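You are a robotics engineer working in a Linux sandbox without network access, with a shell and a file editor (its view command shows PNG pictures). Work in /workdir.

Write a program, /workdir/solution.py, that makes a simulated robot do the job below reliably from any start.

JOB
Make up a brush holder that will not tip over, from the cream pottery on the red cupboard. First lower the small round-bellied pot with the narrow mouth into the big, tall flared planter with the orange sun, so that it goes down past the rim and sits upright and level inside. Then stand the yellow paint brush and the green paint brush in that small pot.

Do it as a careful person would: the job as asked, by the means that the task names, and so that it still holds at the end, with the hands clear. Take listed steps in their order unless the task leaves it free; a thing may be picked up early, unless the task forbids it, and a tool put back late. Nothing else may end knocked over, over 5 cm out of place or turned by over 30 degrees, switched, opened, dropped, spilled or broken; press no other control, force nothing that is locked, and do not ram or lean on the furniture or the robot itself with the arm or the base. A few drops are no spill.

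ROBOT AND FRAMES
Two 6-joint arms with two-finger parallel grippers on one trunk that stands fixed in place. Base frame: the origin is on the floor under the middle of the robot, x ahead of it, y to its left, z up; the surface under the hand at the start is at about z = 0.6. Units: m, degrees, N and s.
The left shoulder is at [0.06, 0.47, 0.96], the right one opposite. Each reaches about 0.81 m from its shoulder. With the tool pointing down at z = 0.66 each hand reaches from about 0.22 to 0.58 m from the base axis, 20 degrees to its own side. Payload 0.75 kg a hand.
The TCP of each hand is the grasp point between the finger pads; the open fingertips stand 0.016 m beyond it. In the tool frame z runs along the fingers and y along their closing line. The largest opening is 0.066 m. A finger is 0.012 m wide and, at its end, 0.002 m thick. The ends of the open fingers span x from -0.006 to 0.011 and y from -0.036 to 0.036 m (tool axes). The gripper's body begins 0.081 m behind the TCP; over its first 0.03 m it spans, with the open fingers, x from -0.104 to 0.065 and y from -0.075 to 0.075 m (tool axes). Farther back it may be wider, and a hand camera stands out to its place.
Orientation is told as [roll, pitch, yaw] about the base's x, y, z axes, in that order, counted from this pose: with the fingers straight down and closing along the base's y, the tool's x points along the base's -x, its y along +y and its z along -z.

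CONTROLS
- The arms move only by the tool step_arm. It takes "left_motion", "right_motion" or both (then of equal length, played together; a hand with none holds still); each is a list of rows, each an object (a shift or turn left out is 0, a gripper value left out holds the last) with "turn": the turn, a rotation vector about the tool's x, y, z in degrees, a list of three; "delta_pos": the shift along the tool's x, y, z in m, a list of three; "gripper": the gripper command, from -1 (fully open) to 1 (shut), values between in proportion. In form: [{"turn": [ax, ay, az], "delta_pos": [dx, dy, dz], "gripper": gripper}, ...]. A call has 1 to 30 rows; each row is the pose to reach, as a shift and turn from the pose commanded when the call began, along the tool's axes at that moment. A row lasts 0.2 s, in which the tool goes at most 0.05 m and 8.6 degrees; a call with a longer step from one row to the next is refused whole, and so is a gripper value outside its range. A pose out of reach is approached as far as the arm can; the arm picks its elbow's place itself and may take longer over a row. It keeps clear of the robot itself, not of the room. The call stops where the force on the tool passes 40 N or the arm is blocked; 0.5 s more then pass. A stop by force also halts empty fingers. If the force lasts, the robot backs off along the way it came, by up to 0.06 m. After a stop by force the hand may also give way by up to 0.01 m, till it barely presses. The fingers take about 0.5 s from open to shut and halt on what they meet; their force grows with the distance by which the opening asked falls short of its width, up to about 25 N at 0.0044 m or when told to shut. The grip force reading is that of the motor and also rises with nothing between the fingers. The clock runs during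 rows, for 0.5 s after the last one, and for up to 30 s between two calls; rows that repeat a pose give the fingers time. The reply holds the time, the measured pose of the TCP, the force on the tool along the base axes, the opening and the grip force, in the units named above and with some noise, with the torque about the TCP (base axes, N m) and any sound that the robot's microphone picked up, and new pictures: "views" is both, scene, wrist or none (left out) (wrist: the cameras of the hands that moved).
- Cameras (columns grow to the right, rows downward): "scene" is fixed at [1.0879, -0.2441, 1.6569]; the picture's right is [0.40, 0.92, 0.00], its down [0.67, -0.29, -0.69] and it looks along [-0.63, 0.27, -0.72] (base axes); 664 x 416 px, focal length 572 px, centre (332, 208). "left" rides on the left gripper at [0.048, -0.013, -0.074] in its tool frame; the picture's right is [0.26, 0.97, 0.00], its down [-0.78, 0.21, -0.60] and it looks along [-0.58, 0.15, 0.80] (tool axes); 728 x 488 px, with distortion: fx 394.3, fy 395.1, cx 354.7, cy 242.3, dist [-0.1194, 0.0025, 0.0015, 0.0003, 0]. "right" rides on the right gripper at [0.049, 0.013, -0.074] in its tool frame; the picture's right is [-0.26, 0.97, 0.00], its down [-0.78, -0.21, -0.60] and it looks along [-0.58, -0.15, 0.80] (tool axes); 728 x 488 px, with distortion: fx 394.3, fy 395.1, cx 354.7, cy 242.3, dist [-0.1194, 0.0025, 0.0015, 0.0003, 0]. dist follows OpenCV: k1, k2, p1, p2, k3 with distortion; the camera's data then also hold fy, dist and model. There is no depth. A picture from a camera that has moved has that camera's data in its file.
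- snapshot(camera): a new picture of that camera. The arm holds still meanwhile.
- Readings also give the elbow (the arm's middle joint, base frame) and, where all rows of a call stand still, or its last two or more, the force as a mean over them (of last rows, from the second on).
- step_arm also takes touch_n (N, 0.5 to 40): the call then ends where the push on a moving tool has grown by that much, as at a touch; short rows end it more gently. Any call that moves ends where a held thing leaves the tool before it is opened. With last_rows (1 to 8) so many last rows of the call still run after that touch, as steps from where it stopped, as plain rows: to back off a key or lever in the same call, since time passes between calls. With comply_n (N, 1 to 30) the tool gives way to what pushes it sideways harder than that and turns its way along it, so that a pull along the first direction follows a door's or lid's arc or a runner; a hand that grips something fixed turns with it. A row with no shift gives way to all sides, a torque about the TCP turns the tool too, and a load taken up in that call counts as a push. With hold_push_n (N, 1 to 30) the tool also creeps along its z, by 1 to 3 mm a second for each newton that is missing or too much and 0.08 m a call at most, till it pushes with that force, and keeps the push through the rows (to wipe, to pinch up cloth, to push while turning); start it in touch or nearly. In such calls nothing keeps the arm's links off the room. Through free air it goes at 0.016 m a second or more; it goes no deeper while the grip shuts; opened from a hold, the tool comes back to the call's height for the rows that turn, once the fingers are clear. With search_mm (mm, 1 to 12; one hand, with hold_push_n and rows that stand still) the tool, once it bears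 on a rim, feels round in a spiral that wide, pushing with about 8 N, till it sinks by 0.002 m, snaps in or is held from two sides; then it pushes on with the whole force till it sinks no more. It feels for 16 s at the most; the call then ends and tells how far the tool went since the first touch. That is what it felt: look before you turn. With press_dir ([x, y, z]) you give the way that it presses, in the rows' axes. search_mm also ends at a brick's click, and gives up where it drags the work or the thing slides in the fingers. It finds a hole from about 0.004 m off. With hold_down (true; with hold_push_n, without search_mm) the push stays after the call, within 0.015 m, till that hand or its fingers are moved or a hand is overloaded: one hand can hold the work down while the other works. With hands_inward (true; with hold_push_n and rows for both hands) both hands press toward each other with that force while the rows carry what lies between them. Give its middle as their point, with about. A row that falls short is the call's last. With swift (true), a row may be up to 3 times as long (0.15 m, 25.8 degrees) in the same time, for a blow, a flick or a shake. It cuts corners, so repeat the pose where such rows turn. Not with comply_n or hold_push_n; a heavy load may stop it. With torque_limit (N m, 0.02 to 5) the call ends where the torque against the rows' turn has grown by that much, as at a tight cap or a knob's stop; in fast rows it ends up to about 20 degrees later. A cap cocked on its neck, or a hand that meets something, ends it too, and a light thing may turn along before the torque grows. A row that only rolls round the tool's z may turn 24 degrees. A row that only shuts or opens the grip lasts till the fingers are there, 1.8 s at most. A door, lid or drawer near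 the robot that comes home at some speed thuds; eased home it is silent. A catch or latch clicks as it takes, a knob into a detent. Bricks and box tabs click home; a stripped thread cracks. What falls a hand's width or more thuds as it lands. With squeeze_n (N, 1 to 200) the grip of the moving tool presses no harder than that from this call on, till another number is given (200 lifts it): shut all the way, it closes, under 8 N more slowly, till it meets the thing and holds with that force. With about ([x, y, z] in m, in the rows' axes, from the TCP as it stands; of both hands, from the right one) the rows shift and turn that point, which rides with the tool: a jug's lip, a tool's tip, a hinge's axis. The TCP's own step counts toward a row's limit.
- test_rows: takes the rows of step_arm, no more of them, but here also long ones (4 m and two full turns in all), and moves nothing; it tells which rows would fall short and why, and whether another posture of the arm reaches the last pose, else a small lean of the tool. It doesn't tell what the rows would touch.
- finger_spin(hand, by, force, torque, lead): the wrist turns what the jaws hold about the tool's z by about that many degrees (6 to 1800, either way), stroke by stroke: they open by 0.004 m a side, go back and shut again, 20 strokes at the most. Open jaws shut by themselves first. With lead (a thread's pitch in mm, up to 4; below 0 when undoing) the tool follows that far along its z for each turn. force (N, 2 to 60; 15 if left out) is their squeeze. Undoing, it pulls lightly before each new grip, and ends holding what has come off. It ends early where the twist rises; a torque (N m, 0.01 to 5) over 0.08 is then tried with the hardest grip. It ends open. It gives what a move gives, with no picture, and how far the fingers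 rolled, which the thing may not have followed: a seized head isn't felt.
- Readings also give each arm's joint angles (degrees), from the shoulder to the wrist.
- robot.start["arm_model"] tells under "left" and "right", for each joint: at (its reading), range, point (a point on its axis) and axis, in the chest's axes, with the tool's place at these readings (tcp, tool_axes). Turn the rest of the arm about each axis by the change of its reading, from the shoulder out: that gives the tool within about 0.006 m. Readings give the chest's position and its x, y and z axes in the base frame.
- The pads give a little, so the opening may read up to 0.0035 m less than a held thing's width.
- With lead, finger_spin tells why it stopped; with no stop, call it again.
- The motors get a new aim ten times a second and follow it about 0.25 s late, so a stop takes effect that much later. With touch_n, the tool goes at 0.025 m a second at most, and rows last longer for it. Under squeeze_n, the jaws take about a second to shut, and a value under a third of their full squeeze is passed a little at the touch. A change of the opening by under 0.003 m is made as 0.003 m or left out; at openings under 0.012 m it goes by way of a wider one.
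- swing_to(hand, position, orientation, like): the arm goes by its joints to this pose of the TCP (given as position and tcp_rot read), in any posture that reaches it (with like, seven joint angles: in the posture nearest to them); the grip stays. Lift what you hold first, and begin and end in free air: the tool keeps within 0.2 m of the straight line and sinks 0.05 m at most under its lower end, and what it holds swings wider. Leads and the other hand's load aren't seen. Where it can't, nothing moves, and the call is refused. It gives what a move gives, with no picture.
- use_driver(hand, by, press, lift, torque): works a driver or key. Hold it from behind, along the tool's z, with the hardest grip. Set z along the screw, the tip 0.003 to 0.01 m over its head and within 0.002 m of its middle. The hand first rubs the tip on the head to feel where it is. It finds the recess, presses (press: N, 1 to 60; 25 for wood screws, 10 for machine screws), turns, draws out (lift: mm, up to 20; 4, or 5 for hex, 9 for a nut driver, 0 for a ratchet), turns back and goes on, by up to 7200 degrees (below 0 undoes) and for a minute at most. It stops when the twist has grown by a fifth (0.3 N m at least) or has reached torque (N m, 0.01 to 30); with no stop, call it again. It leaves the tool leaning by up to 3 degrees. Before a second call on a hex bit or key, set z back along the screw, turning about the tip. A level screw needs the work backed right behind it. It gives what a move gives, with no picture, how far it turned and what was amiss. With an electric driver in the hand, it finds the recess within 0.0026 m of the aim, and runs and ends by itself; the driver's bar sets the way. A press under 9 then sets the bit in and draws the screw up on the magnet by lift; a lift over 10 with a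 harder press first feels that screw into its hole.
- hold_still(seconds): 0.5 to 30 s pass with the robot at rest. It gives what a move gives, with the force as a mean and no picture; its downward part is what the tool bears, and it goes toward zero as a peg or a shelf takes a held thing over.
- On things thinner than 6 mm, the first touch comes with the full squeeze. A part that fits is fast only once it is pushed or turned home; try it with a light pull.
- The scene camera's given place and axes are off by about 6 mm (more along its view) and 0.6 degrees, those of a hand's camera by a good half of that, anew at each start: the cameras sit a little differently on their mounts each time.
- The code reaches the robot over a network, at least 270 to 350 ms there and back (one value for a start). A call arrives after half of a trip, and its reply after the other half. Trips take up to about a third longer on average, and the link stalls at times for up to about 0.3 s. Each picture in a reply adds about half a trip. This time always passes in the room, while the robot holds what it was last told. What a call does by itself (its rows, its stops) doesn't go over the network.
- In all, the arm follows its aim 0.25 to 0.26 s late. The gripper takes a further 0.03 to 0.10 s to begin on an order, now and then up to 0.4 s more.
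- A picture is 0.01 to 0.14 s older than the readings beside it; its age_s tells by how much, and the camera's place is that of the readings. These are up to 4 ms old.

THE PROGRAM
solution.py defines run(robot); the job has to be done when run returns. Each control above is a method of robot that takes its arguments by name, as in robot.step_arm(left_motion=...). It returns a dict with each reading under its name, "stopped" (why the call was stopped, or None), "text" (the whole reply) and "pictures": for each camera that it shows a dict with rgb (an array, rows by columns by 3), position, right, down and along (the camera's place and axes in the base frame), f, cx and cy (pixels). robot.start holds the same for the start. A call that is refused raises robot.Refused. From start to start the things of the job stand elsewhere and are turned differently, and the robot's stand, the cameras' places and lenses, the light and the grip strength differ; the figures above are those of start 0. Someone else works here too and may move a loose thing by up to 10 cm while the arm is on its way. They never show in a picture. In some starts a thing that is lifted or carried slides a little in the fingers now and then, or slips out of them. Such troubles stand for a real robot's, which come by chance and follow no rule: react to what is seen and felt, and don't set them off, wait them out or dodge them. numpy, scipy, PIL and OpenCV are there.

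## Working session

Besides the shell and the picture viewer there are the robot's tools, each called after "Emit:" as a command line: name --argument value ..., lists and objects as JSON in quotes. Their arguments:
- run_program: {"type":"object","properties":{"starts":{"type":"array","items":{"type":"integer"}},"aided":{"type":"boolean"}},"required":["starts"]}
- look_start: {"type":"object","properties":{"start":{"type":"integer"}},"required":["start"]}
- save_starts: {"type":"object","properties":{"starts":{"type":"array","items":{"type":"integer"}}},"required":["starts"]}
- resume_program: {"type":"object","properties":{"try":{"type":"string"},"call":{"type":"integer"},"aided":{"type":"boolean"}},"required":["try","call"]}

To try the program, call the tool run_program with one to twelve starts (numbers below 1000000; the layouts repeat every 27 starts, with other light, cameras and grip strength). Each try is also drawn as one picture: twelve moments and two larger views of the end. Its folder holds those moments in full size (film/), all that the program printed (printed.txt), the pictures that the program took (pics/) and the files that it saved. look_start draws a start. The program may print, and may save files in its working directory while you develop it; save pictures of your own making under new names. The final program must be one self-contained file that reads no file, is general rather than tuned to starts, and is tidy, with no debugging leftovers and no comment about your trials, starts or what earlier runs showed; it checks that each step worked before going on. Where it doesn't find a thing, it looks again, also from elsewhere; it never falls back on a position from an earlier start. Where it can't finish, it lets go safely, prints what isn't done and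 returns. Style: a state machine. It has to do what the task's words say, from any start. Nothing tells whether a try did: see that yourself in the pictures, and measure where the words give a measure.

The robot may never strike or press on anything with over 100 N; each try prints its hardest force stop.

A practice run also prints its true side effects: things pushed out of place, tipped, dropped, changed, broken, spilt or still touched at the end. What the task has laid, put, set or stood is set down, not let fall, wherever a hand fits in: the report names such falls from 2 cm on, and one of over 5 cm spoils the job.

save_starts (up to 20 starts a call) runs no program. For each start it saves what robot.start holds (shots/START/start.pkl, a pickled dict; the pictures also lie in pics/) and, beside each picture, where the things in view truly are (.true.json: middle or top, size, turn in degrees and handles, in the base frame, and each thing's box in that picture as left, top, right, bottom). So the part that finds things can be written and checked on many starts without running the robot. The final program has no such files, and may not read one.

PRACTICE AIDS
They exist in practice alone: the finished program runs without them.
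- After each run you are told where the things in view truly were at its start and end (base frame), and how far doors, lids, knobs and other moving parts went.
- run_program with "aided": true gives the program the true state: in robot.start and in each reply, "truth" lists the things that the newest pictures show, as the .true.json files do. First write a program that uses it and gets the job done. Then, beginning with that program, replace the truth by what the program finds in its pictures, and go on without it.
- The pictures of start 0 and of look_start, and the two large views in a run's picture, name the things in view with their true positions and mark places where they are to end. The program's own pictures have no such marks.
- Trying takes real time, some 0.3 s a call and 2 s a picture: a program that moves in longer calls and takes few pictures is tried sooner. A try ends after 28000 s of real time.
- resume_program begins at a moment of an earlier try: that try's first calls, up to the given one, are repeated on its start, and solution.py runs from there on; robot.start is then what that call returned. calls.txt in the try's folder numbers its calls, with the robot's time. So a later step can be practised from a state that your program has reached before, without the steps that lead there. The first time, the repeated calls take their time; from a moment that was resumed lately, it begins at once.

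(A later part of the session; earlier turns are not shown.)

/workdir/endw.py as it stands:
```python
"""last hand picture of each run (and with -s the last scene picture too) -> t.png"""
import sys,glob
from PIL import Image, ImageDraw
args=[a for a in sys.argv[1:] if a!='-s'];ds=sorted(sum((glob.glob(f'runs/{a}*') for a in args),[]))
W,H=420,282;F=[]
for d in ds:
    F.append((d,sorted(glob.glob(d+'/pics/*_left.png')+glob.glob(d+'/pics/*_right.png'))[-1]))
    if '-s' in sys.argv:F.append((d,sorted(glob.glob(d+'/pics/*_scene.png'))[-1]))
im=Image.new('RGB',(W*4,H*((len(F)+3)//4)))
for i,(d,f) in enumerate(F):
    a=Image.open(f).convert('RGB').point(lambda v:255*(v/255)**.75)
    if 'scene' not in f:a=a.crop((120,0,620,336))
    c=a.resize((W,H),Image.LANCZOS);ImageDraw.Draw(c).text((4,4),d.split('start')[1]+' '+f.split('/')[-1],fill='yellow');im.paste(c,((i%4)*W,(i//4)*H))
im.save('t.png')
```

View /workdir/t.png

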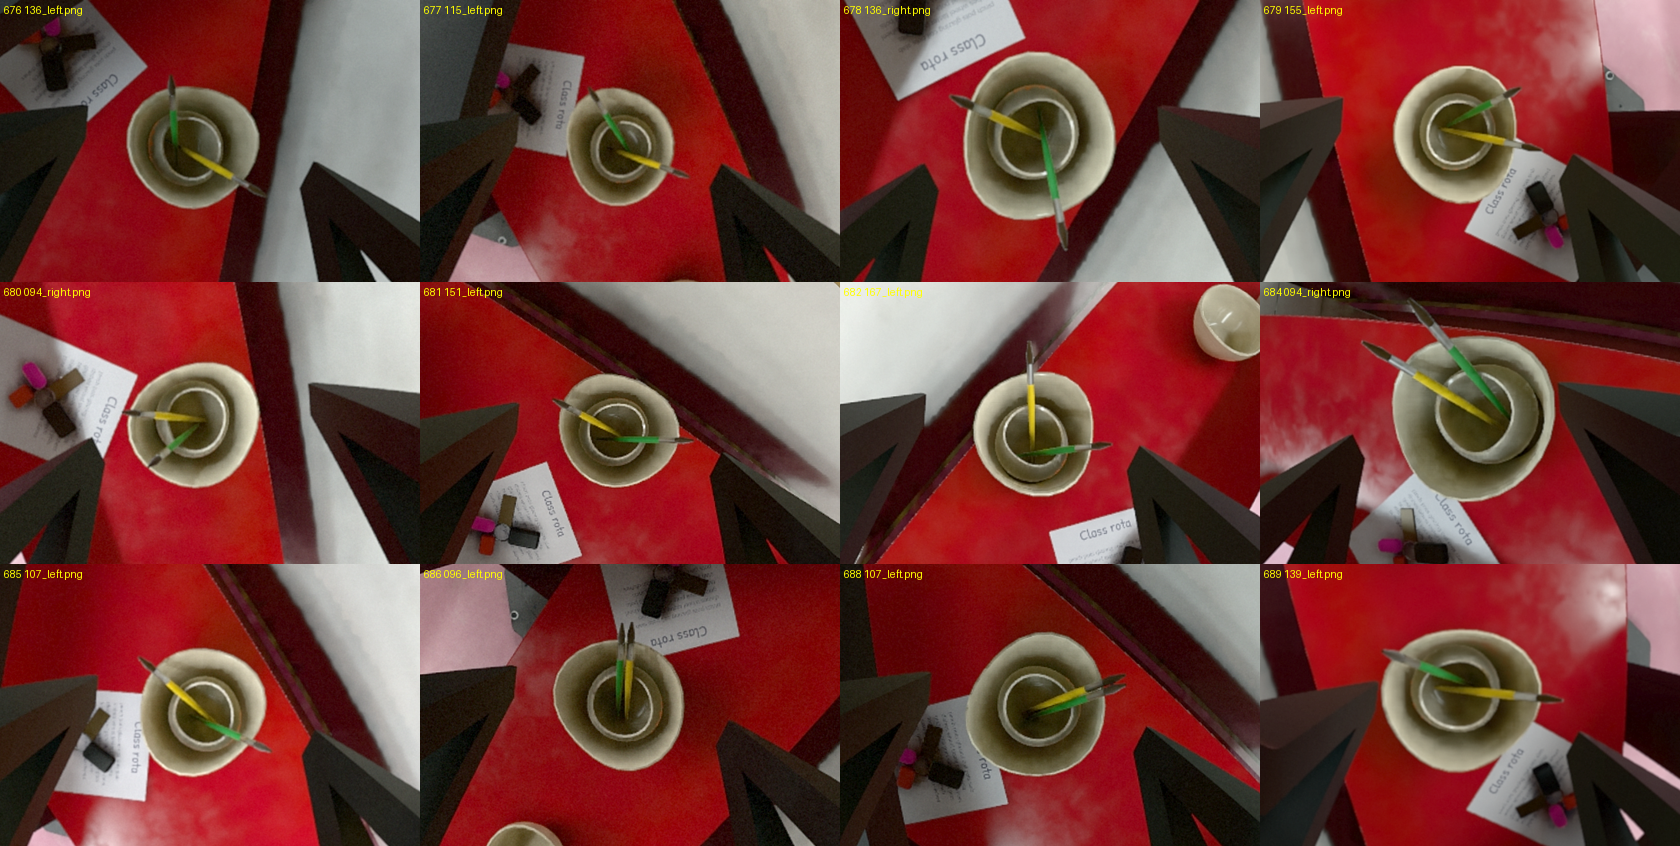

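Emit:
run_program --starts '[690,691,692,693,694,695,696,697,698,699,700,701]'

```text
start 690: the program ran to its end; ended at 225 s after 90 calls; force stops 0; side effects: none; picture: runs/067_start690/film.png
truly, at the start (base frame, m): sun pinch pot middle [0.378, -0.057, 0.641], turned -98.0 degrees; sun planter top [0.454, 0.137, 0.607], turned -5.0 degrees; paint brush middle [0.222, 0.021, 0.604], turned 120.0 degrees; sun cup top [0.378, -0.057, 0.607], turned -98.0 degrees; paint brush middle [0.525, -0.134, 0.604], turned -60.0 degrees; envelope pack middle [0.628, 0.122, 1.024], turned -90.0 degrees; candle holder middle [0.665, -0.175, 1.039], turned -90.0 degrees; card pack middle [0.662, -0.294, 1.059], turned -90.0 degrees; card holder middle [0.661, -0.294, 1.072], turned -90.0 degrees; saucer middle [0.665, -0.06, 1.03], turned -98.0 degrees; candle middle [0.665, -0.175, 1.135], turned -90.0 degrees; cream bud vase middle [0.665, -0.06, 1.078], turned -98.0 degrees; terracotta cup middle [0.625, -0.408, 1.054], turned -98.0 degrees; sun bowl middle [0.379, -0.206, 0.636], turned -110.0 degrees; voucher stand middle [0.711, 0.127, 1.105], turned -90.0 degrees; striped mug middle [0.66, 0.29, 1.051], turned -90.0 degrees
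truly, at the end (base frame, m): sun pinch pot middle [0.459, 0.126, 0.648], turned -147.0 degrees; sun planter top [0.457, 0.132, 0.607], turned -3.0 degrees; paint brush middle [0.487, 0.144, 0.7], turned 39.0 degrees; sun cup top [0.459, 0.126, 0.614], turned -147.0 degrees; paint brush middle [0.474, 0.103, 0.691], turned -47.0 degrees; terracotta cup middle [0.625, -0.408, 1.054], turned -98.0 degrees; card pack middle [0.662, -0.294, 1.059], turned -90.0 degrees; striped mug middle [0.66, 0.29, 1.051], turned -90.0 degrees; card holder middle [0.661, -0.294, 1.072], turned -90.0 degrees; glazed vase middle [0.66, 0.45, 1.086], turned 43.0 degrees; candle middle [0.665, -0.175, 1.135], turned -90.0 degrees; candle holder middle [0.665, -0.175, 1.039], turned -90.0 degrees; envelope pack middle [0.628, 0.122, 1.024], turned -90.0 degrees; pink bud vase middle [0.69, -0.483, 1.096], turned -98.0 degrees
Done: the pot sits in the planter and both brushes stand in it

start 691: the program ran to its end; ended at 182 s after 81 calls; force stops 0; side effects: none; picture: runs/067_start691/film.png
truly, at the start (base frame, m): sun pinch pot middle [0.438, 0.066, 0.641], turned 43.0 degrees; sun planter top [0.365, 0.205, 0.607], turned -53.0 degrees; paint brush middle [0.286, 0.002, 0.604], turned 118.0 degrees; paint brush middle [0.577, 0.164, 0.604], turned 129.0 degrees; envelope pack middle [0.499, 0.389, 1.024], turned -45.0 degrees; voucher stand middle [0.554, 0.451, 1.105], turned -45.0 degrees; striped mug middle [0.403, 0.53, 1.051], turned -45.0 degrees; saucer middle [0.654, 0.287, 1.03], turned -53.0 degrees; cream bud vase middle [0.654, 0.287, 1.078], turned -53.0 degrees; sun planter middle [0.365, 0.205, 0.657], turned -53.0 degrees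; candle holder middle [0.736, 0.205, 1.039], turned -45.0 degrees; glazed vase middle [0.29, 0.643, 1.086], turned 88.0 degrees; candle middle [0.736, 0.205, 1.135], turned -45.0 degrees; key bunch middle [0.183, 0.234, 0.61], turned -25.0 degrees; rota sheet middle [0.174, 0.227, 0.601], its own corners [[0.06, 0.292, 0.601], [0.08, 0.134, 0.6], [0.289, 0.161, 0.605], [0.267, 0.32, 0.6]], 100% lying open; sun bowl middle [0.555, -0.019, 0.636], turned -65.0 degrees
truly, at the end (base frame, m): sun pinch pot middle [0.368, 0.203, 0.648], turned 89.0 degrees; sun planter top [0.366, 0.206, 0.607], turned -53.0 degrees; paint brush middle [0.346, 0.222, 0.69], turned 136.0 degrees; sun cup top [0.368, 0.203, 0.614], turned 89.0 degrees; paint brush middle [0.353, 0.229, 0.691], turned 136.0 degrees; striped mug middle [0.403, 0.53, 1.051], turned -45.0 degrees; envelope pack middle [0.499, 0.389, 1.024], turned -45.0 degrees; glazed vase middle [0.29, 0.643, 1.086], turned 88.0 degrees; voucher stand middle [0.554, 0.451, 1.105], turned -45.0 degrees; cream bud vase middle [0.654, 0.287, 1.078], turned -53.0 degrees; saucer middle [0.654, 0.287, 1.03], turned -53.0 degrees
truly, parts that move: red cupboard right door turns from 0 (shut) to 110 (open) degrees: 0 at the start, 0 to 0 on the way, 0 at the end
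Done: the pot sits in the planter and both brushes stand in it

start 692: the program ran to its end; ended at 227 s after 95 calls; force stops 0; side effects: none; picture: runs/067_start692/film.png
truly, at the start (base frame, m): sun pinch pot middle [0.413, 0.121, 0.641], turned -53.0 degrees; sun planter top [0.359, 0.305, 0.607], turned -124.0 degrees; paint brush middle [0.277, 0.042, 0.604], turned 125.0 degrees; paint brush middle [0.547, 0.209, 0.604], turned -21.0 degrees; envelope pack middle [0.464, 0.424, 1.024], turned -45.0 degrees; voucher stand middle [0.519, 0.487, 1.105], turned -45.0 degrees; striped mug middle [0.368, 0.565, 1.051], turned -45.0 degrees; saucer middle [0.618, 0.322, 1.03], turned -53.0 degrees; cream bud vase middle [0.618, 0.322, 1.078], turned -53.0 degrees; sun bowl middle [0.52, 0.017, 0.636], turned -65.0 degrees; sun planter middle [0.359, 0.305, 0.657], turned -124.0 degrees; candle holder middle [0.7, 0.24, 1.039], turned -45.0 degrees; candle middle [0.7, 0.24, 1.135], turned -45.0 degrees; doodled cup middle [0.587, -0.134, 0.635], turned -53.0 degrees; key bunch middle [0.148, 0.269, 0.61], turned -25.0 degrees; rota sheet middle [0.139, 0.262, 0.601], its own corners [[0.024, 0.328, 0.601], [0.045, 0.169, 0.6], [0.253, 0.197, 0.605], [0.232, 0.355, 0.6]], 100% lying open
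truly, at the end (base frame, m): sun pinch pot middle [0.361, 0.304, 0.648], turned 28.0 degrees; sun planter top [0.359, 0.305, 0.607], turned -124.0 degrees; paint brush middle [0.39, 0.298, 0.689], turned -12.0 degrees; sun cup top [0.361, 0.304, 0.614], turned 28.0 degrees; paint brush middle [0.331, 0.309, 0.693], turned 150.0 degrees; envelope pack middle [0.464, 0.424, 1.024], turned -45.0 degrees; striped mug middle [0.368, 0.565, 1.051], turned -45.0 degrees; voucher stand middle [0.519, 0.487, 1.105], turned -45.0 degrees; cream bud vase middle [0.618, 0.322, 1.078], turned -53.0 degrees; saucer middle [0.618, 0.322, 1.03], turned -53.0 degrees
truly, parts that move: red cupboard right door turns from 0 (shut) to 110 (open) degrees: 0 at the start, 0 to 0 on the way, 0 at the end
Done: the pot sits in the planter and both brushes stand in it

start 693: the program ran to its end; ended at 292 s after 117 calls; force stops 0; side effects: none; picture: runs/067_start693/film.png
truly, at the start (base frame, m): sun pinch pot middle [0.454, 0.159, 0.641], turned -43.0 degrees; sun planter top [0.33, 0.241, 0.607], turned -53.0 degrees; paint brush middle [0.398, -0.037, 0.604], turned -58.0 degrees; sun cup top [0.454, 0.159, 0.607], turned -43.0 degrees; paint brush middle [0.528, 0.23, 0.604], turned -37.0 degrees; envelope pack middle [0.464, 0.424, 1.024], turned -45.0 degrees; voucher stand middle [0.519, 0.487, 1.105], turned -45.0 degrees; saucer middle [0.618, 0.322, 1.03], turned -53.0 degrees; cream bud vase middle [0.618, 0.322, 1.078], turned -53.0 degrees; striped mug middle [0.368, 0.566, 1.051], turned -45.0 degrees; candle holder middle [0.7, 0.241, 1.039], turned -45.0 degrees; candle middle [0.7, 0.241, 1.135], turned -45.0 degrees; sun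 bowl middle [0.52, 0.017, 0.636], turned -65.0 degrees; sun planter middle [0.33, 0.241, 0.657], turned -53.0 degrees; glazed vase middle [0.254, 0.679, 1.086], turned 88.0 degrees; card pack middle [0.782, 0.155, 1.059], turned -45.0 degrees
truly, at the end (base frame, m): sun pinch pot middle [0.329, 0.237, 0.648], turned 7.0 degrees; sun planter top [0.33, 0.241, 0.607], turned -53.0 degrees; paint brush middle [0.306, 0.218, 0.69], turned -153.0 degrees; sun cup top [0.329, 0.237, 0.614], turned 7.0 degrees; paint brush middle [0.356, 0.247, 0.69], turned 14.0 degrees; envelope pack middle [0.464, 0.424, 1.024], turned -45.0 degrees; striped mug middle [0.368, 0.566, 1.051], turned -45.0 degrees; voucher stand middle [0.519, 0.487, 1.105], turned -45.0 degrees; glazed vase middle [0.254, 0.679, 1.086], turned 88.0 degrees; cream bud vase middle [0.618, 0.322, 1.078], turned -53.0 degrees; saucer middle [0.618, 0.322, 1.03], turned -53.0 degrees; glazed pinch pot middle [0.169, 0.764, 1.051], turned -126.0 degrees
truly, parts that move: red cupboard right door turns from 0 (shut) to 110 (open) degrees: 0 at the start, 0 to 0 on the way, 0 at the end
Done: the pot sits in the planter and both brushes stand in it

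start 694: the program ran to its end; ended at 224 s after 96 calls; force stops 0; side effects: none; picture: runs/067_start694/film.png
truly, at the start (base frame, m): sun pinch pot middle [0.449, 0.085, 0.641], turned -53.0 degrees; sun planter top [0.365, 0.205, 0.607], turned -53.0 degrees; paint brush middle [0.373, -0.068, 0.604], turned 103.0 degrees; paint brush middle [0.491, 0.262, 0.604], turned -46.0 degrees; envelope pack middle [0.499, 0.389, 1.024], turned -45.0 degrees; striped mug middle [0.403, 0.53, 1.051], turned -45.0 degrees; voucher stand middle [0.554, 0.451, 1.105], turned -45.0 degrees; saucer middle [0.654, 0.287, 1.03], turned -53.0 degrees; sun planter middle [0.365, 0.205, 0.657], turned -53.0 degrees; cream bud vase middle [0.654, 0.287, 1.078], turned -53.0 degrees; candle holder middle [0.736, 0.205, 1.039], turned -45.0 degrees; glazed vase middle [0.29, 0.643, 1.086], turned 88.0 degrees; key bunch middle [0.183, 0.234, 0.61], turned -25.0 degrees; rota sheet middle [0.174, 0.227, 0.601], its own corners [[0.06, 0.292, 0.601], [0.08, 0.134, 0.6], [0.289, 0.161, 0.605], [0.267, 0.32, 0.6]], 100% lying open; sun bowl middle [0.555, -0.019, 0.636], turned -65.0 degrees; candle middle [0.736, 0.205, 1.135], turned -45.0 degrees
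truly, at the end (base frame, m): sun pinch pot middle [0.369, 0.202, 0.648], turned -11.0 degrees; sun planter top [0.365, 0.205, 0.607], turned -53.0 degrees; paint brush middle [0.397, 0.194, 0.689], turned -16.0 degrees; sun cup top [0.369, 0.202, 0.614], turned -11.0 degrees; paint brush middle [0.343, 0.219, 0.692], turned 128.0 degrees; striped mug middle [0.403, 0.53, 1.051], turned -45.0 degrees; envelope pack middle [0.499, 0.389, 1.024], turned -45.0 degrees; glazed vase middle [0.29, 0.643, 1.086], turned 88.0 degrees; voucher stand middle [0.554, 0.451, 1.105], turned -45.0 degrees; cream bud vase middle [0.654, 0.287, 1.078], turned -53.0 degrees; saucer middle [0.654, 0.287, 1.03], turned -53.0 degrees
truly, parts that move: red cupboard right door turns from 0 (shut) to 110 (open) degrees: 0 at the start, 0 to 0 on the way, 0 at the end
Done: the pot sits in the planter and both brushes stand in it

start 695: the program ran to its end; ended at 330 s after 134 calls; force stops 0; side effects: none; picture: runs/067_start695/film.png
truly, at the start (base frame, m): sun pinch pot middle [0.401, -0.208, 0.641], turned 88.0 degrees; sun planter top [0.523, 0.015, 0.607], turned -53.0 degrees; paint brush middle [0.237, -0.134, 0.604], turned -81.0 degrees; paint brush middle [0.56, -0.316, 0.604], turned 78.0 degrees; envelope pack middle [0.678, -0.028, 1.024], turned -90.0 degrees; sun bowl middle [0.429, -0.356, 0.636], turned -110.0 degrees; doodled cup middle [0.37, -0.51, 0.635], turned -98.0 degrees; sun planter middle [0.523, 0.015, 0.657], turned -53.0 degrees; key bunch middle [0.345, 0.086, 0.61], turned -70.0 degrees; rota sheet middle [0.333, 0.087, 0.601], its own corners [[0.299, 0.215, 0.601], [0.202, 0.088, 0.6], [0.368, -0.04, 0.605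], [0.465, 0.087, 0.6]], 100% lying open; striped mug middle [0.71, 0.14, 1.051], turned -90.0 degrees; candle holder middle [0.715, -0.325, 1.039], turned -90.0 degrees; voucher stand middle [0.761, -0.023, 1.105], turned -90.0 degrees; saucer middle [0.715, -0.209, 1.03], turned -98.0 degrees; card holder middle [0.711, -0.443, 1.072], turned -90.0 degrees; cream bud vase middle [0.715, -0.209, 1.078], turned -98.0 degrees
truly, at the end (base frame, m): sun pinch pot middle [0.509, 0.027, 0.648], turned 167.0 degrees; sun planter top [0.507, 0.028, 0.607], turned -48.0 degrees; paint brush middle [0.482, 0.016, 0.69], turned -163.0 degrees; sun cup top [0.509, 0.027, 0.614], turned 167.0 degrees; paint brush middle [0.536, 0.041, 0.691], turned 11.0 degrees
truly, parts that move: red cupboard right door turns from 0 (shut) to 110 (open) degrees: 0 at the start, 0 to 0 on the way, 0 at the end
Done: the pot sits in the planter and both brushes stand in it

start 696: the program ran to its end; ended at 202 s after 81 calls; force stops 0; side effects: none; picture: runs/067_start696/film.png
truly, at the start (base frame, m): sun pinch pot middle [0.378, -0.307, 0.641], turned -98.0 degrees; paint brush middle [0.241, -0.406, 0.604], turned 86.0 degrees; sun cup top [0.378, -0.307, 0.607], turned -98.0 degrees; paint brush middle [0.518, -0.371, 0.604], turned -78.0 degrees; envelope pack middle [0.628, -0.128, 1.024], turned -90.0 degrees; key bunch middle [0.295, -0.014, 0.61], turned -70.0 degrees; rota sheet middle [0.283, -0.013, 0.601], its own corners [[0.249, 0.115, 0.601], [0.152, -0.012, 0.6], [0.318, -0.14, 0.605], [0.415, -0.013, 0.6]], 100% lying open; candle holder middle [0.665, -0.425, 1.039], turned -90.0 degrees; sun planter middle [0.484, -0.116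, 0.657], turned 152.0 degrees; saucer middle [0.665, -0.309, 1.03], turned -98.0 degrees; sun bowl middle [0.379, -0.456, 0.636], turned -110.0 degrees; cream bud vase middle [0.665, -0.309, 1.078], turned -98.0 degrees; doodled cup middle [0.32, -0.61, 0.635], turned -98.0 degrees
truly, at the end (base frame, m): sun pinch pot middle [0.485, -0.114, 0.648], turned -130.0 degrees; paint brush middle [0.491, -0.142, 0.689], turned -77.0 degrees; paint brush middle [0.489, -0.081, 0.694], turned 62.0 degrees; cream bud vase middle [0.665, -0.309, 1.078], turned -98.0 degrees; saucer middle [0.665, -0.309, 1.03], turned -98.0 degrees; candle middle [0.665, -0.425, 1.135], turned -90.0 degrees; candle holder middle [0.665, -0.425, 1.039], turned -90.0 degrees; envelope pack middle [0.628, -0.128, 1.024], turned -90.0 degrees; card pack middle [0.662, -0.543, 1.059], turned -90.0 degrees; card holder middle [0.661, -0.543, 1.072], turned -90.0 degrees
Done: the pot sits in the planter and both brushes stand in it

start 697: the program ran to its end; ended at 263 s after 113 calls; force stops 0; side effects: none; picture: runs/067_start697/film.png
truly, at the start (base frame, m): sun pinch pot middle [0.413, 0.121, 0.641], turned -53.0 degrees; sun planter top [0.33, 0.241, 0.607], turned -53.0 degrees; paint brush middle [0.403, -0.059, 0.604], turned -34.0 degrees; sun cup top [0.413, 0.121, 0.607], turned -53.0 degrees; paint brush middle [0.569, 0.162, 0.604], turned 132.0 degrees; saucer middle [0.618, 0.322, 1.03], turned -53.0 degrees; cream bud vase middle [0.618, 0.322, 1.078], turned -53.0 degrees; sun planter middle [0.33, 0.241, 0.657], turned -53.0 degrees; candle holder middle [0.7, 0.241, 1.039], turned -45.0 degrees; sun bowl middle [0.52, 0.017,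 0.636], turned -65.0 degrees; rota sheet middle [0.139, 0.262, 0.601], its own corners [[0.024, 0.328, 0.601], [0.045, 0.169, 0.6], [0.253, 0.197, 0.605], [0.232, 0.355, 0.6]], 100% lying open; doodled cup middle [0.587, -0.134, 0.635], turned -53.0 degrees
truly, at the end (base frame, m): sun pinch pot middle [0.333, 0.24, 0.648], turned 18.0 degrees; sun planter top [0.33, 0.241, 0.607], turned -53.0 degrees; paint brush middle [0.362, 0.236, 0.689], turned -4.0 degrees; sun cup top [0.333, 0.24, 0.614], turned 18.0 degrees; paint brush middle [0.309, 0.258, 0.692], turned 160.0 degrees; envelope pack middle [0.464, 0.424, 1.024], turned -45.0 degrees; voucher stand middle [0.519, 0.487, 1.105], turned -45.0 degrees; saucer middle [0.618, 0.322, 1.03], turned -53.0 degrees; candle holder middle [0.7, 0.241, 1.039], turned -45.0 degrees
truly, parts that move: red cupboard right door turns from 0 (shut) to 110 (open) degrees: 0 at the start, 0 to 0 on the way, 0 at the end
Done: the pot sits in the planter and both brushes stand in it

start 698: the program ran to its end; ended at 206 s after 83 calls; force stops 0; side effects: none; picture: runs/067_start698/film.png
truly, at the start (base frame, m): sun pinch pot middle [0.343, -0.205, 0.641], turned -3.0 degrees; sun planter top [0.502, -0.038, 0.607], turned -116.0 degrees; paint brush middle [0.249, -0.282, 0.604], turned 73.0 degrees; paint brush middle [0.538, -0.324, 0.604], turned -101.0 degrees; key bunch middle [0.295, 0.086, 0.61], turned -70.0 degrees; rota sheet middle [0.283, 0.087, 0.601], its own corners [[0.249, 0.215, 0.601], [0.152, 0.088, 0.6], [0.318, -0.04, 0.605], [0.415, 0.087, 0.6]], 100% lying open; sun bowl middle [0.379, -0.356, 0.636], turned -110.0 degrees; doodled cup middle [0.32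, -0.51, 0.635], turned -98.0 degrees; sun planter middle [0.502, -0.038, 0.657], turned -116.0 degrees; envelope pack middle [0.628, -0.028, 1.024], turned -90.0 degrees; candle holder middle [0.665, -0.325, 1.039], turned -90.0 degrees; card pack middle [0.662, -0.443, 1.059], turned -90.0 degrees; card holder middle [0.661, -0.443, 1.072], turned -90.0 degrees; striped mug middle [0.66, 0.14, 1.051], turned -90.0 degrees; saucer middle [0.665, -0.209, 1.03], turned -98.0 degrees
truly, at the end (base frame, m): sun pinch pot middle [0.507, -0.035, 0.648], turned 101.0 degrees; paint brush middle [0.48, -0.025, 0.691], turned 161.0 degrees; paint brush middle [0.527, -0.059, 0.694], turned -76.0 degrees; candle middle [0.665, -0.325, 1.135], turned -90.0 degrees; candle holder middle [0.665, -0.325, 1.039], turned -90.0 degrees; card pack middle [0.662, -0.443, 1.059], turned -90.0 degrees; card holder middle [0.661, -0.443, 1.072], turned -90.0 degrees; terracotta cup middle [0.625, -0.558, 1.054], turned -98.0 degrees; cream bud vase middle [0.665, -0.209, 1.078], turned -98.0 degrees; saucer middle [0.665, -0.209, 1.03], turned -98.0 degrees
Done: the pot sits in the planter and both brushes stand in it

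start 699: the program ran to its end; ended at 211 s after 85 calls; force stops 0; side effects: none; picture: runs/067_start699/film.png
truly, at the start (base frame, m): sun pinch pot middle [0.413, 0.121, 0.641], turned -53.0 degrees; sun planter top [0.357, 0.364, 0.607], turned -146.0 degrees; paint brush middle [0.282, -0.009, 0.604], turned 145.0 degrees; paint brush middle [0.424, 0.27, 0.604], turned 53.0 degrees; envelope pack middle [0.464, 0.424, 1.024], turned -45.0 degrees; sun planter middle [0.357, 0.364, 0.657], turned -146.0 degrees; voucher stand middle [0.519, 0.487, 1.105], turned -45.0 degrees; sun bowl middle [0.52, 0.017, 0.636], turned -65.0 degrees; key bunch middle [0.148, 0.269, 0.61], turned -25.0 degrees; rota sheet middle [0.139, 0.262, 0.601], its own corners [[0.024, 0.328, 0.601], [0.045, 0.169, 0.6], [0.253, 0.197, 0.605], [0.232, 0.355, 0.6]], 100% lying open; doodled cup middle [0.587, -0.134, 0.635], turned -53.0 degrees
truly, at the end (base frame, m): sun pinch pot middle [0.357, 0.362, 0.648], turned 57.0 degrees; sun planter top [0.357, 0.364, 0.607], turned -146.0 degrees; paint brush middle [0.385, 0.372, 0.689], turned 20.0 degrees; sun cup top [0.357, 0.362, 0.614], turned 57.0 degrees; paint brush middle [0.388, 0.353, 0.695], turned 7.0 degrees; envelope pack middle [0.464, 0.424, 1.024], turned -45.0 degrees; voucher stand middle [0.519, 0.487, 1.105], turned -45.0 degrees; sun planter middle [0.357, 0.364, 0.656], turned -146.0 degrees
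truly, parts that move: red cupboard right door turns from 0 (shut) to 110 (open) degrees: 0 at the start, 0 to 0 on the way, 0 at the end
Done: the pot sits in the planter and both brushes stand in it

start 700: the program ran to its end; ended at 210 s after 84 calls; force stops 0; side effects: none; picture: runs/067_start700/film.png
truly, at the start (base frame, m): sun pinch pot middle [0.428, -0.257, 0.641], turned -98.0 degrees; sun planter top [0.527, -0.07, 0.607], turned -127.0 degrees; paint brush middle [0.255, -0.265, 0.604], turned -108.0 degrees; sun cup top [0.428, -0.257, 0.607], turned -98.0 degrees; paint brush middle [0.558, -0.293, 0.604], turned 84.0 degrees; key bunch middle [0.345, 0.036, 0.61], turned -70.0 degrees; rota sheet middle [0.333, 0.037, 0.601], its own corners [[0.299, 0.165, 0.601], [0.202, 0.038, 0.6], [0.368, -0.09, 0.605], [0.465, 0.037, 0.6]], 100% lying open; candle holder middle [0.715, -0.375, 1.039], turned -90.0 degrees; card pack middle [0.712, -0.493, 1.059], turned -90.0 degrees; card holder middle [0.711, -0.493, 1.072], turned -90.0 degrees; saucer middle [0.715, -0.259, 1.03], turned -98.0 degrees; cream bud vase middle [0.715, -0.259, 1.078], turned -98.0 degrees; sun planter middle [0.527, -0.07, 0.657], turned -127.0 degrees; terracotta cup middle [0.675, -0.608, 1.054], turned -98.0 degrees; sun bowl middle [0.429, -0.406, 0.636], turned -110.0 degrees; envelope pack middle [0.678, -0.078, 1.024], turned -90.0 degrees
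truly, at the end (base frame, m): sun pinch pot middle [0.531, -0.069, 0.648], turned -137.0 degrees; sun planter top [0.53, -0.073, 0.607], turned -124.0 degrees; paint brush middle [0.508, -0.051, 0.69], turned 148.0 degrees; sun cup top [0.531, -0.069, 0.614], turned -137.0 degrees; paint brush middle [0.562, -0.073, 0.692], turned 10.0 degrees
truly, parts that move: red cupboard right door turns from 0 (shut) to 110 (open) degrees: 0 at the start, 0 to 0 on the way, 0 at the end
Done: the pot sits in the planter and both brushes stand in it

start 701: the program ran to its end; ended at 260 s after 100 calls; force stops 0; side effects: none; picture: runs/067_start701/film.png
truly, at the start (base frame, m): sun pinch pot middle [0.449, 0.086, 0.641], turned -53.0 degrees; sun planter top [0.365, 0.205, 0.607], turned -53.0 degrees; paint brush middle [0.313, 0.002, 0.604], turned 136.0 degrees; paint brush middle [0.515, 0.228, 0.604], turned -57.0 degrees; envelope pack middle [0.499, 0.389, 1.024], turned -45.0 degrees; striped mug middle [0.403, 0.53, 1.051], turned -45.0 degrees; voucher stand middle [0.554, 0.451, 1.105], turned -45.0 degrees; saucer middle [0.654, 0.287, 1.03], turned -53.0 degrees; cream bud vase middle [0.654, 0.287, 1.078], turned -53.0 degrees; glazed vase middle [0.29, 0.644, 1.086], turned 88.0 degrees; sun planter middle [0.365, 0.205, 0.657], turned -53.0 degrees; candle holder middle [0.735, 0.205, 1.039], turned -45.0 degrees; sun bowl middle [0.555, -0.019, 0.636], turned -65.0 degrees; candle middle [0.735, 0.205, 1.135], turned -45.0 degrees; key bunch middle [0.183, 0.234, 0.61], turned -25.0 degrees; rota sheet middle [0.174, 0.227, 0.601], its own corners [[0.059, 0.292, 0.601], [0.08, 0.134, 0.6], [0.288, 0.161, 0.605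], [0.267, 0.32, 0.6]], 100% lying open
truly, at the end (base frame, m): sun pinch pot middle [0.369, 0.204, 0.648], turned -33.0 degrees; sun planter top [0.365, 0.205, 0.607], turned -53.0 degrees; paint brush middle [0.397, 0.195, 0.689], turned -23.0 degrees; sun cup top [0.369, 0.204, 0.614], turned -33.0 degrees; paint brush middle [0.342, 0.188, 0.702], turned -171.0 degrees; striped mug middle [0.403, 0.53, 1.051], turned -45.0 degrees; envelope pack middle [0.499, 0.389, 1.024], turned -45.0 degrees; glazed vase middle [0.29, 0.644, 1.086], turned 88.0 degrees; voucher stand middle [0.554, 0.451, 1.105], turned -45.0 degrees; glazed pinch pot middle [0.205, 0.728, 1.051], turned -126.0 degrees; sun planter middle [0.365, 0.205, 0.656], turned -53.0 degrees; saucer middle [0.654, 0.287, 1.03], turned -53.0 degrees; cream bud vase middle [0.654, 0.287, 1.078], turned -53.0 degrees; key bunch middle [0.183, 0.234, 0.61], turned -25.0 degrees; rota sheet middle [0.174, 0.227, 0.601], its own corners [[0.059, 0.292, 0.601], [0.08, 0.134, 0.6], [0.288, 0.161, 0.605], [0.267, 0.32, 0.6]], 100% lying open
truly, parts that move: red cupboard right door turns from 0 (shut) to 110 (open) degrees: 0 at the start, 0 to 0 on the way, 0 at the end
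Done: the pot sits in the planter and both brushes stand in it
```

```bash
cd /workdir; python3 endw.py 067
```

```text
(no output)
```

View /workdir/t.png

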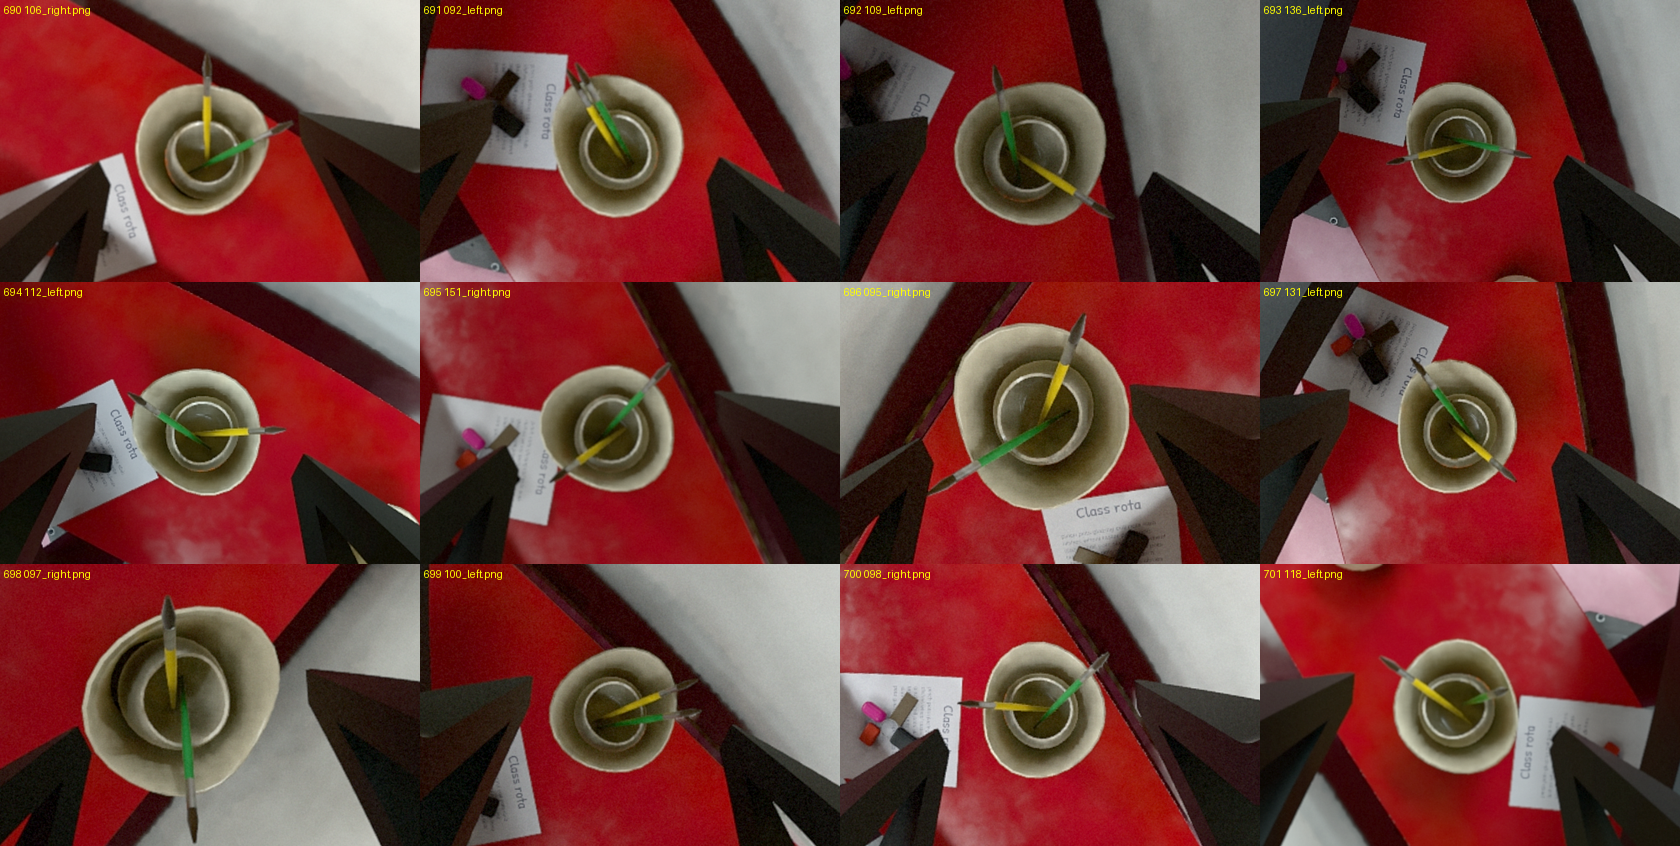

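Emit:
run_program --starts '[864,872,714,899,776,703]'

```text
start 864: the program ran to its end; ended at 269 s after 103 calls; force stops 0; side effects: none; picture: runs/068_start864/film.png
truly, at the start (base frame, m): sun pinch pot middle [0.449, 0.085, 0.641], turned -53.0 degrees; sun planter top [0.351, 0.182, 0.607], turned -136.0 degrees; paint brush middle [0.277, -0.013, 0.604], turned -36.0 degrees; sun cup top [0.449, 0.085, 0.607], turned -53.0 degrees; paint brush middle [0.54, 0.215, 0.604], turned -57.0 degrees; envelope pack middle [0.499, 0.389, 1.024], turned -45.0 degrees; striped mug middle [0.403, 0.53, 1.051], turned -45.0 degrees; sun planter middle [0.351, 0.182, 0.657], turned -136.0 degrees; voucher stand middle [0.554, 0.451, 1.105], turned -45.0 degrees; key bunch middle [0.183, 0.234, 0.61], turned -25.0 degrees; saucer middle [0.654, 0.287, 1.03], turned -53.0 degrees; rota sheet middle [0.174, 0.227, 0.601], its own corners [[0.06, 0.292, 0.601], [0.08, 0.134, 0.6], [0.289, 0.161, 0.605], [0.267, 0.32, 0.6]], 100% lying open; cream bud vase middle [0.654, 0.287, 1.078], turned -53.0 degrees; sun bowl middle [0.555, -0.019, 0.636], turned -65.0 degrees; candle holder middle [0.736, 0.205, 1.039], turned -45.0 degrees
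truly, at the end (base frame, m): sun pinch pot middle [0.353, 0.181, 0.648], turned -17.0 degrees; sun planter top [0.352, 0.182, 0.607], turned -136.0 degrees; paint brush middle [0.326, 0.17, 0.689], turned -155.0 degrees; sun cup top [0.353, 0.181, 0.614], turned -17.0 degrees; paint brush middle [0.35, 0.148, 0.697], turned -118.0 degrees; striped mug middle [0.403, 0.53, 1.051], turned -45.0 degrees; envelope pack middle [0.499, 0.389, 1.024], turned -45.0 degrees; voucher stand middle [0.554, 0.451, 1.105], turned -45.0 degrees; cream bud vase middle [0.654, 0.287, 1.078], turned -53.0 degrees; saucer middle [0.654, 0.287, 1.03], turned -53.0 degrees
truly, parts that move: red cupboard right door turns from 0 (shut) to 110 (open) degrees: 0 at the start, 0 to 0 on the way, 0 at the end
Done: the pot sits in the planter and both brushes stand in it

start 872: the program ran to its end; ended at 391 s after 156 calls; force stops 0; side effects: none; picture: runs/068_start872/film.png
truly, at the start (base frame, m): sun pinch pot middle [0.473, -0.11, 0.641], turned -175.0 degrees; sun planter top [0.556, 0.073, 0.607], turned 175.0 degrees; paint brush middle [0.259, -0.198, 0.604], turned 93.0 degrees; paint brush middle [0.59, -0.205, 0.604], turned -60.0 degrees; envelope pack middle [0.678, 0.072, 1.024], turned -90.0 degrees; sun planter middle [0.556, 0.073, 0.657], turned 175.0 degrees; saucer middle [0.715, -0.11, 1.03], turned -98.0 degrees; sun bowl middle [0.429, -0.256, 0.636], turned -110.0 degrees; key bunch middle [0.345, 0.186, 0.61], turned -70.0 degrees; cream bud vase middle [0.715, -0.11, 1.078], turned -98.0 degrees; doodled cup middle [0.37, -0.41, 0.635], turned -98.0 degrees; rota sheet middle [0.333, 0.187, 0.601], its own corners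 [[0.299, 0.315, 0.601], [0.202, 0.188, 0.6], [0.368, 0.06, 0.605], [0.465, 0.187, 0.6]], 100% lying open; voucher stand middle [0.761, 0.077, 1.105], turned -90.0 degrees; striped mug middle [0.71, 0.24, 1.051], turned -90.0 degrees; candle holder middle [0.715, -0.225, 1.039], turned -90.0 degrees; terracotta cup middle [0.675, -0.458, 1.054], turned -98.0 degrees
truly, at the end (base frame, m): sun pinch pot middle [0.542, 0.064, 0.648], turned -55.0 degrees; sun planter top [0.538, 0.066, 0.607], turned 164.0 degrees; paint brush middle [0.544, 0.035, 0.689], turned -84.0 degrees; sun cup top [0.542, 0.064, 0.614], turned -55.0 degrees; paint brush middle [0.553, 0.093, 0.702], turned 90.0 degrees; terracotta cup middle [0.675, -0.458, 1.054], turned -98.0 degrees
Setback: the yellow brush is not between the fingers
Done: the pot sits in the planter and both brushes stand in it

start 714: the program ran to its end; ended at 323 s after 121 calls; force stops 0; side effects: none; picture: runs/068_start714/film.png
truly, at the start (base frame, m): sun pinch pot middle [0.484, 0.05, 0.641], turned -53.0 degrees; sun planter top [0.4, 0.17, 0.607], turned -53.0 degrees; paint brush middle [0.366, -0.045, 0.604], turned -37.0 degrees; paint brush middle [0.546, 0.168, 0.604], turned -49.0 degrees; envelope pack middle [0.535, 0.354, 1.024], turned -45.0 degrees; voucher stand middle [0.59, 0.416, 1.105], turned -45.0 degrees; striped mug middle [0.439, 0.495, 1.051], turned -45.0 degrees; saucer middle [0.689, 0.251, 1.03], turned -53.0 degrees; cream bud vase middle [0.689, 0.251, 1.078], turned -53.0 degrees; candle holder middle [0.771, 0.17, 1.039], turned -45.0 degrees; sun planter middle [0.4, 0.17, 0.657], turned -53.0 degrees; key bunch middle [0.218,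 0.198, 0.61], turned -25.0 degrees; rota sheet middle [0.209, 0.191, 0.601], its own corners [[0.095, 0.257, 0.601], [0.116, 0.099, 0.6], [0.324, 0.126, 0.605], [0.303, 0.284, 0.6]], 100% lying open
truly, at the end (base frame, m): sun pinch pot middle [0.374, 0.189, 0.648], turned -138.0 degrees; sun planter top [0.371, 0.192, 0.607], turned -49.0 degrees; paint brush middle [0.345, 0.184, 0.689], turned -166.0 degrees; sun cup top [0.374, 0.189, 0.614], turned -138.0 degrees; paint brush middle [0.348, 0.174, 0.691], turned -165.0 degrees; striped mug middle [0.439, 0.495, 1.051], turned -45.0 degrees; envelope pack middle [0.535, 0.354, 1.024], turned -45.0 degrees; voucher stand middle [0.59, 0.416, 1.105], turned -45.0 degrees; sun planter middle [0.371, 0.192, 0.656], turned -49.0 degrees; key bunch middle [0.218, 0.198, 0.61], turned -25.0 degrees; rota sheet middle [0.209, 0.191, 0.601], its own corners [[0.095, 0.257, 0.601], [0.116, 0.099, 0.6], [0.324, 0.126, 0.605], [0.303, 0.284, 0.6]], 100% lying open; saucer middle [0.689, 0.251, 1.03], turned -53.0 degrees
truly, parts that move: red cupboard right door turns from 0 (shut) to 110 (open) degrees: 0 at the start, 0 to 0 on the way, 0 at the end
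Done: the pot sits in the planter and both brushes stand in it

start 899: the program ran to its end; ended at 304 s after 124 calls; force stops 0; side effects: none; picture: runs/068_start899/film.png
truly, at the start (base frame, m): sun pinch pot middle [0.473, -0.11, 0.641], turned -175.0 degrees; sun planter top [0.556, 0.073, 0.607], turned 175.0 degrees; paint brush middle [0.259, -0.198, 0.604], turned 93.0 degrees; paint brush middle [0.59, -0.205, 0.604], turned -60.0 degrees; envelope pack middle [0.678, 0.072, 1.024], turned -90.0 degrees; terracotta cup middle [0.675, -0.458, 1.054], turned -98.0 degrees; sun planter middle [0.556, 0.073, 0.657], turned 175.0 degrees; card pack middle [0.712, -0.343, 1.059], turned -90.0 degrees; card holder middle [0.711, -0.343, 1.072], turned -90.0 degrees; saucer middle [0.715, -0.109, 1.03], turned -98.0 degrees; candle holder middle [0.715, -0.225, 1.039], turned -90.0 degrees; cream bud vase middle [0.715, -0.109, 1.078], turned -98.0 degrees; sun bowl middle [0.429, -0.256, 0.636], turned -110.0 degrees; voucher stand middle [0.761, 0.077, 1.105], turned -90.0 degrees; doodled cup middle [0.37, -0.41, 0.635], turned -98.0 degrees; key bunch middle [0.345, 0.186, 0.61], turned -70.0 degrees
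truly, at the end (base frame, m): sun pinch pot middle [0.557, 0.069, 0.648], turned -104.0 degrees; paint brush middle [0.554, 0.04, 0.689], turned -91.0 degrees; sun cup top [0.557, 0.069, 0.614], turned -104.0 degrees; paint brush middle [0.538, 0.092, 0.693], turned 151.0 degrees; terracotta cup middle [0.675, -0.458, 1.054], turned -98.0 degrees
Done: the pot sits in the planter and both brushes stand in it

start 776: the program ran to its end; ended at 348 s after 140 calls; force stops 0; side effects: none; picture: runs/068_start776/film.png
truly, at the start (base frame, m): sun pinch pot middle [0.401, -0.208, 0.641], turned 88.0 degrees; paint brush middle [0.237, -0.134, 0.604], turned -81.0 degrees; sun cup top [0.401, -0.208, 0.607], turned 88.0 degrees; paint brush middle [0.56, -0.316, 0.604], turned 78.0 degrees; candle holder middle [0.715, -0.325, 1.039], turned -90.0 degrees; terracotta cup middle [0.675, -0.558, 1.054], turned -98.0 degrees; card holder middle [0.711, -0.444, 1.072], turned -90.0 degrees; sun bowl middle [0.429, -0.356, 0.636], turned -110.0 degrees; key bunch middle [0.345, 0.086, 0.61], turned -70.0 degrees; rota sheet middle [0.333, 0.087, 0.601], its own corners [[0.299, 0.215, 0.601], [0.202, 0.088, 0.6], [0.368, -0.04, 0.605], [0.465, 0.087, 0.6]], 100% lying open; doodled cup middle [0.37, -0.51, 0.635], turned -98.0 degrees; saucer middle [0.715, -0.21, 1.03], turned -98.0 degrees; cream bud vase middle [0.715, -0.21, 1.078], turned -98.0 degrees; envelope pack middle [0.678, -0.028, 1.024], turned -90.0 degrees; sun planter middle [0.523, 0.015, 0.657], turned -53.0 degrees
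truly, at the end (base frame, m): sun pinch pot middle [0.505, 0.03, 0.648], turned 135.0 degrees; sun planter top [0.506, 0.031, 0.607], turned -48.0 degrees; paint brush middle [0.478, 0.018, 0.689], turned -159.0 degrees; sun cup top [0.505, 0.03, 0.614], turned 135.0 degrees; paint brush middle [0.533, 0.038, 0.693], turned -2.0 degrees
Done: the pot sits in the planter and both brushes stand in it

start 703: the program ran to its end; ended at 211 s after 91 calls; force stops 0; side effects: none; picture: runs/068_start703/film.png
truly, at the start (base frame, m): sun pinch pot middle [0.395, 0.147, 0.641], turned -165.0 degrees; sun planter top [0.348, 0.327, 0.607], turned -126.0 degrees; paint brush middle [0.285, 0.026, 0.604], turned -24.0 degrees; sun cup top [0.395, 0.147, 0.607], turned -165.0 degrees; paint brush middle [0.484, 0.205, 0.604], turned 131.0 degrees; envelope pack middle [0.464, 0.424, 1.024], turned -45.0 degrees; voucher stand middle [0.519, 0.487, 1.105], turned -45.0 degrees; striped mug middle [0.368, 0.566, 1.051], turned -45.0 degrees; saucer middle [0.618, 0.322, 1.03], turned -53.0 degrees; cream bud vase middle [0.618, 0.322, 1.078], turned -53.0 degrees; sun planter middle [0.348, 0.327, 0.657], turned -126.0 degrees; sun bowl middle [0.52, 0.017, 0.636], turned -65.0 degrees; candle holder middle [0.7, 0.241, 1.039], turned -45.0 degrees; glazed vase middle [0.254, 0.679, 1.086], turned 88.0 degrees; candle middle [0.7, 0.241, 1.135], turned -45.0 degrees; key bunch middle [0.147, 0.269, 0.61], turned -25.0 degrees
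truly, at the end (base frame, m): sun pinch pot middle [0.349, 0.326, 0.648], turned -87.0 degrees; sun planter top [0.348, 0.327, 0.607], turned -126.0 degrees; paint brush middle [0.38, 0.32, 0.703], turned 14.0 degrees; sun cup top [0.349, 0.326, 0.614], turned -87.0 degrees; paint brush middle [0.32, 0.341, 0.695], turned 139.0 degrees; envelope pack middle [0.464, 0.424, 1.024], turned -45.0 degrees; striped mug middle [0.368, 0.566, 1.051], turned -45.0 degrees; voucher stand middle [0.519, 0.487, 1.105], turned -45.0 degrees; glazed vase middle [0.254, 0.679, 1.086], turned 88.0 degrees; cream bud vase middle [0.618, 0.322, 1.078], turned -53.0 degrees; saucer middle [0.618, 0.322, 1.03], turned -53.0 degrees; glazed pinch pot middle [0.169, 0.764, 1.051], turned -126.0 degrees; sun planter middle [0.348, 0.327, 0.656], turned -126.0 degrees
truly, parts that move: red cupboard right door turns from 0 (shut) to 110 (open) degrees: 0 at the start, 0 to 0 on the way, 0 at the end
Done: the pot sits in the planter and both brushes stand in it
```

```bash
cd /workdir; cmp solution.py old/final_v12.py && cmp solution.py runs/068_start703/solution.py && echo "solution.py is the version that was tried"; grep -H -v '^Done' runs/06[678]_*/printed.txt | cut -c1-150; python3 endw.py 068 -s
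```

```text
solution.py is the version that was tried
runs/066_start676/printed.txt:Setback: the left arm stopped in row 6 (left hand): the held thing left the tool; the commanded pose is now the measured
runs/066_start678/printed.txt:Setback: the pot does not go down to its place
runs/066_start678/printed.txt:Setback: the yellow brush is not between the fingers
runs/066_start679/printed.txt:Setback: the left arm stopped in row 6 (left hand): the held thing left the tool; the commanded pose is now the measured
runs/066_start681/printed.txt:Setback: the pot does not go down to its place
runs/068_start872/printed.txt:Setback: the yellow brush is not between the fingers
```

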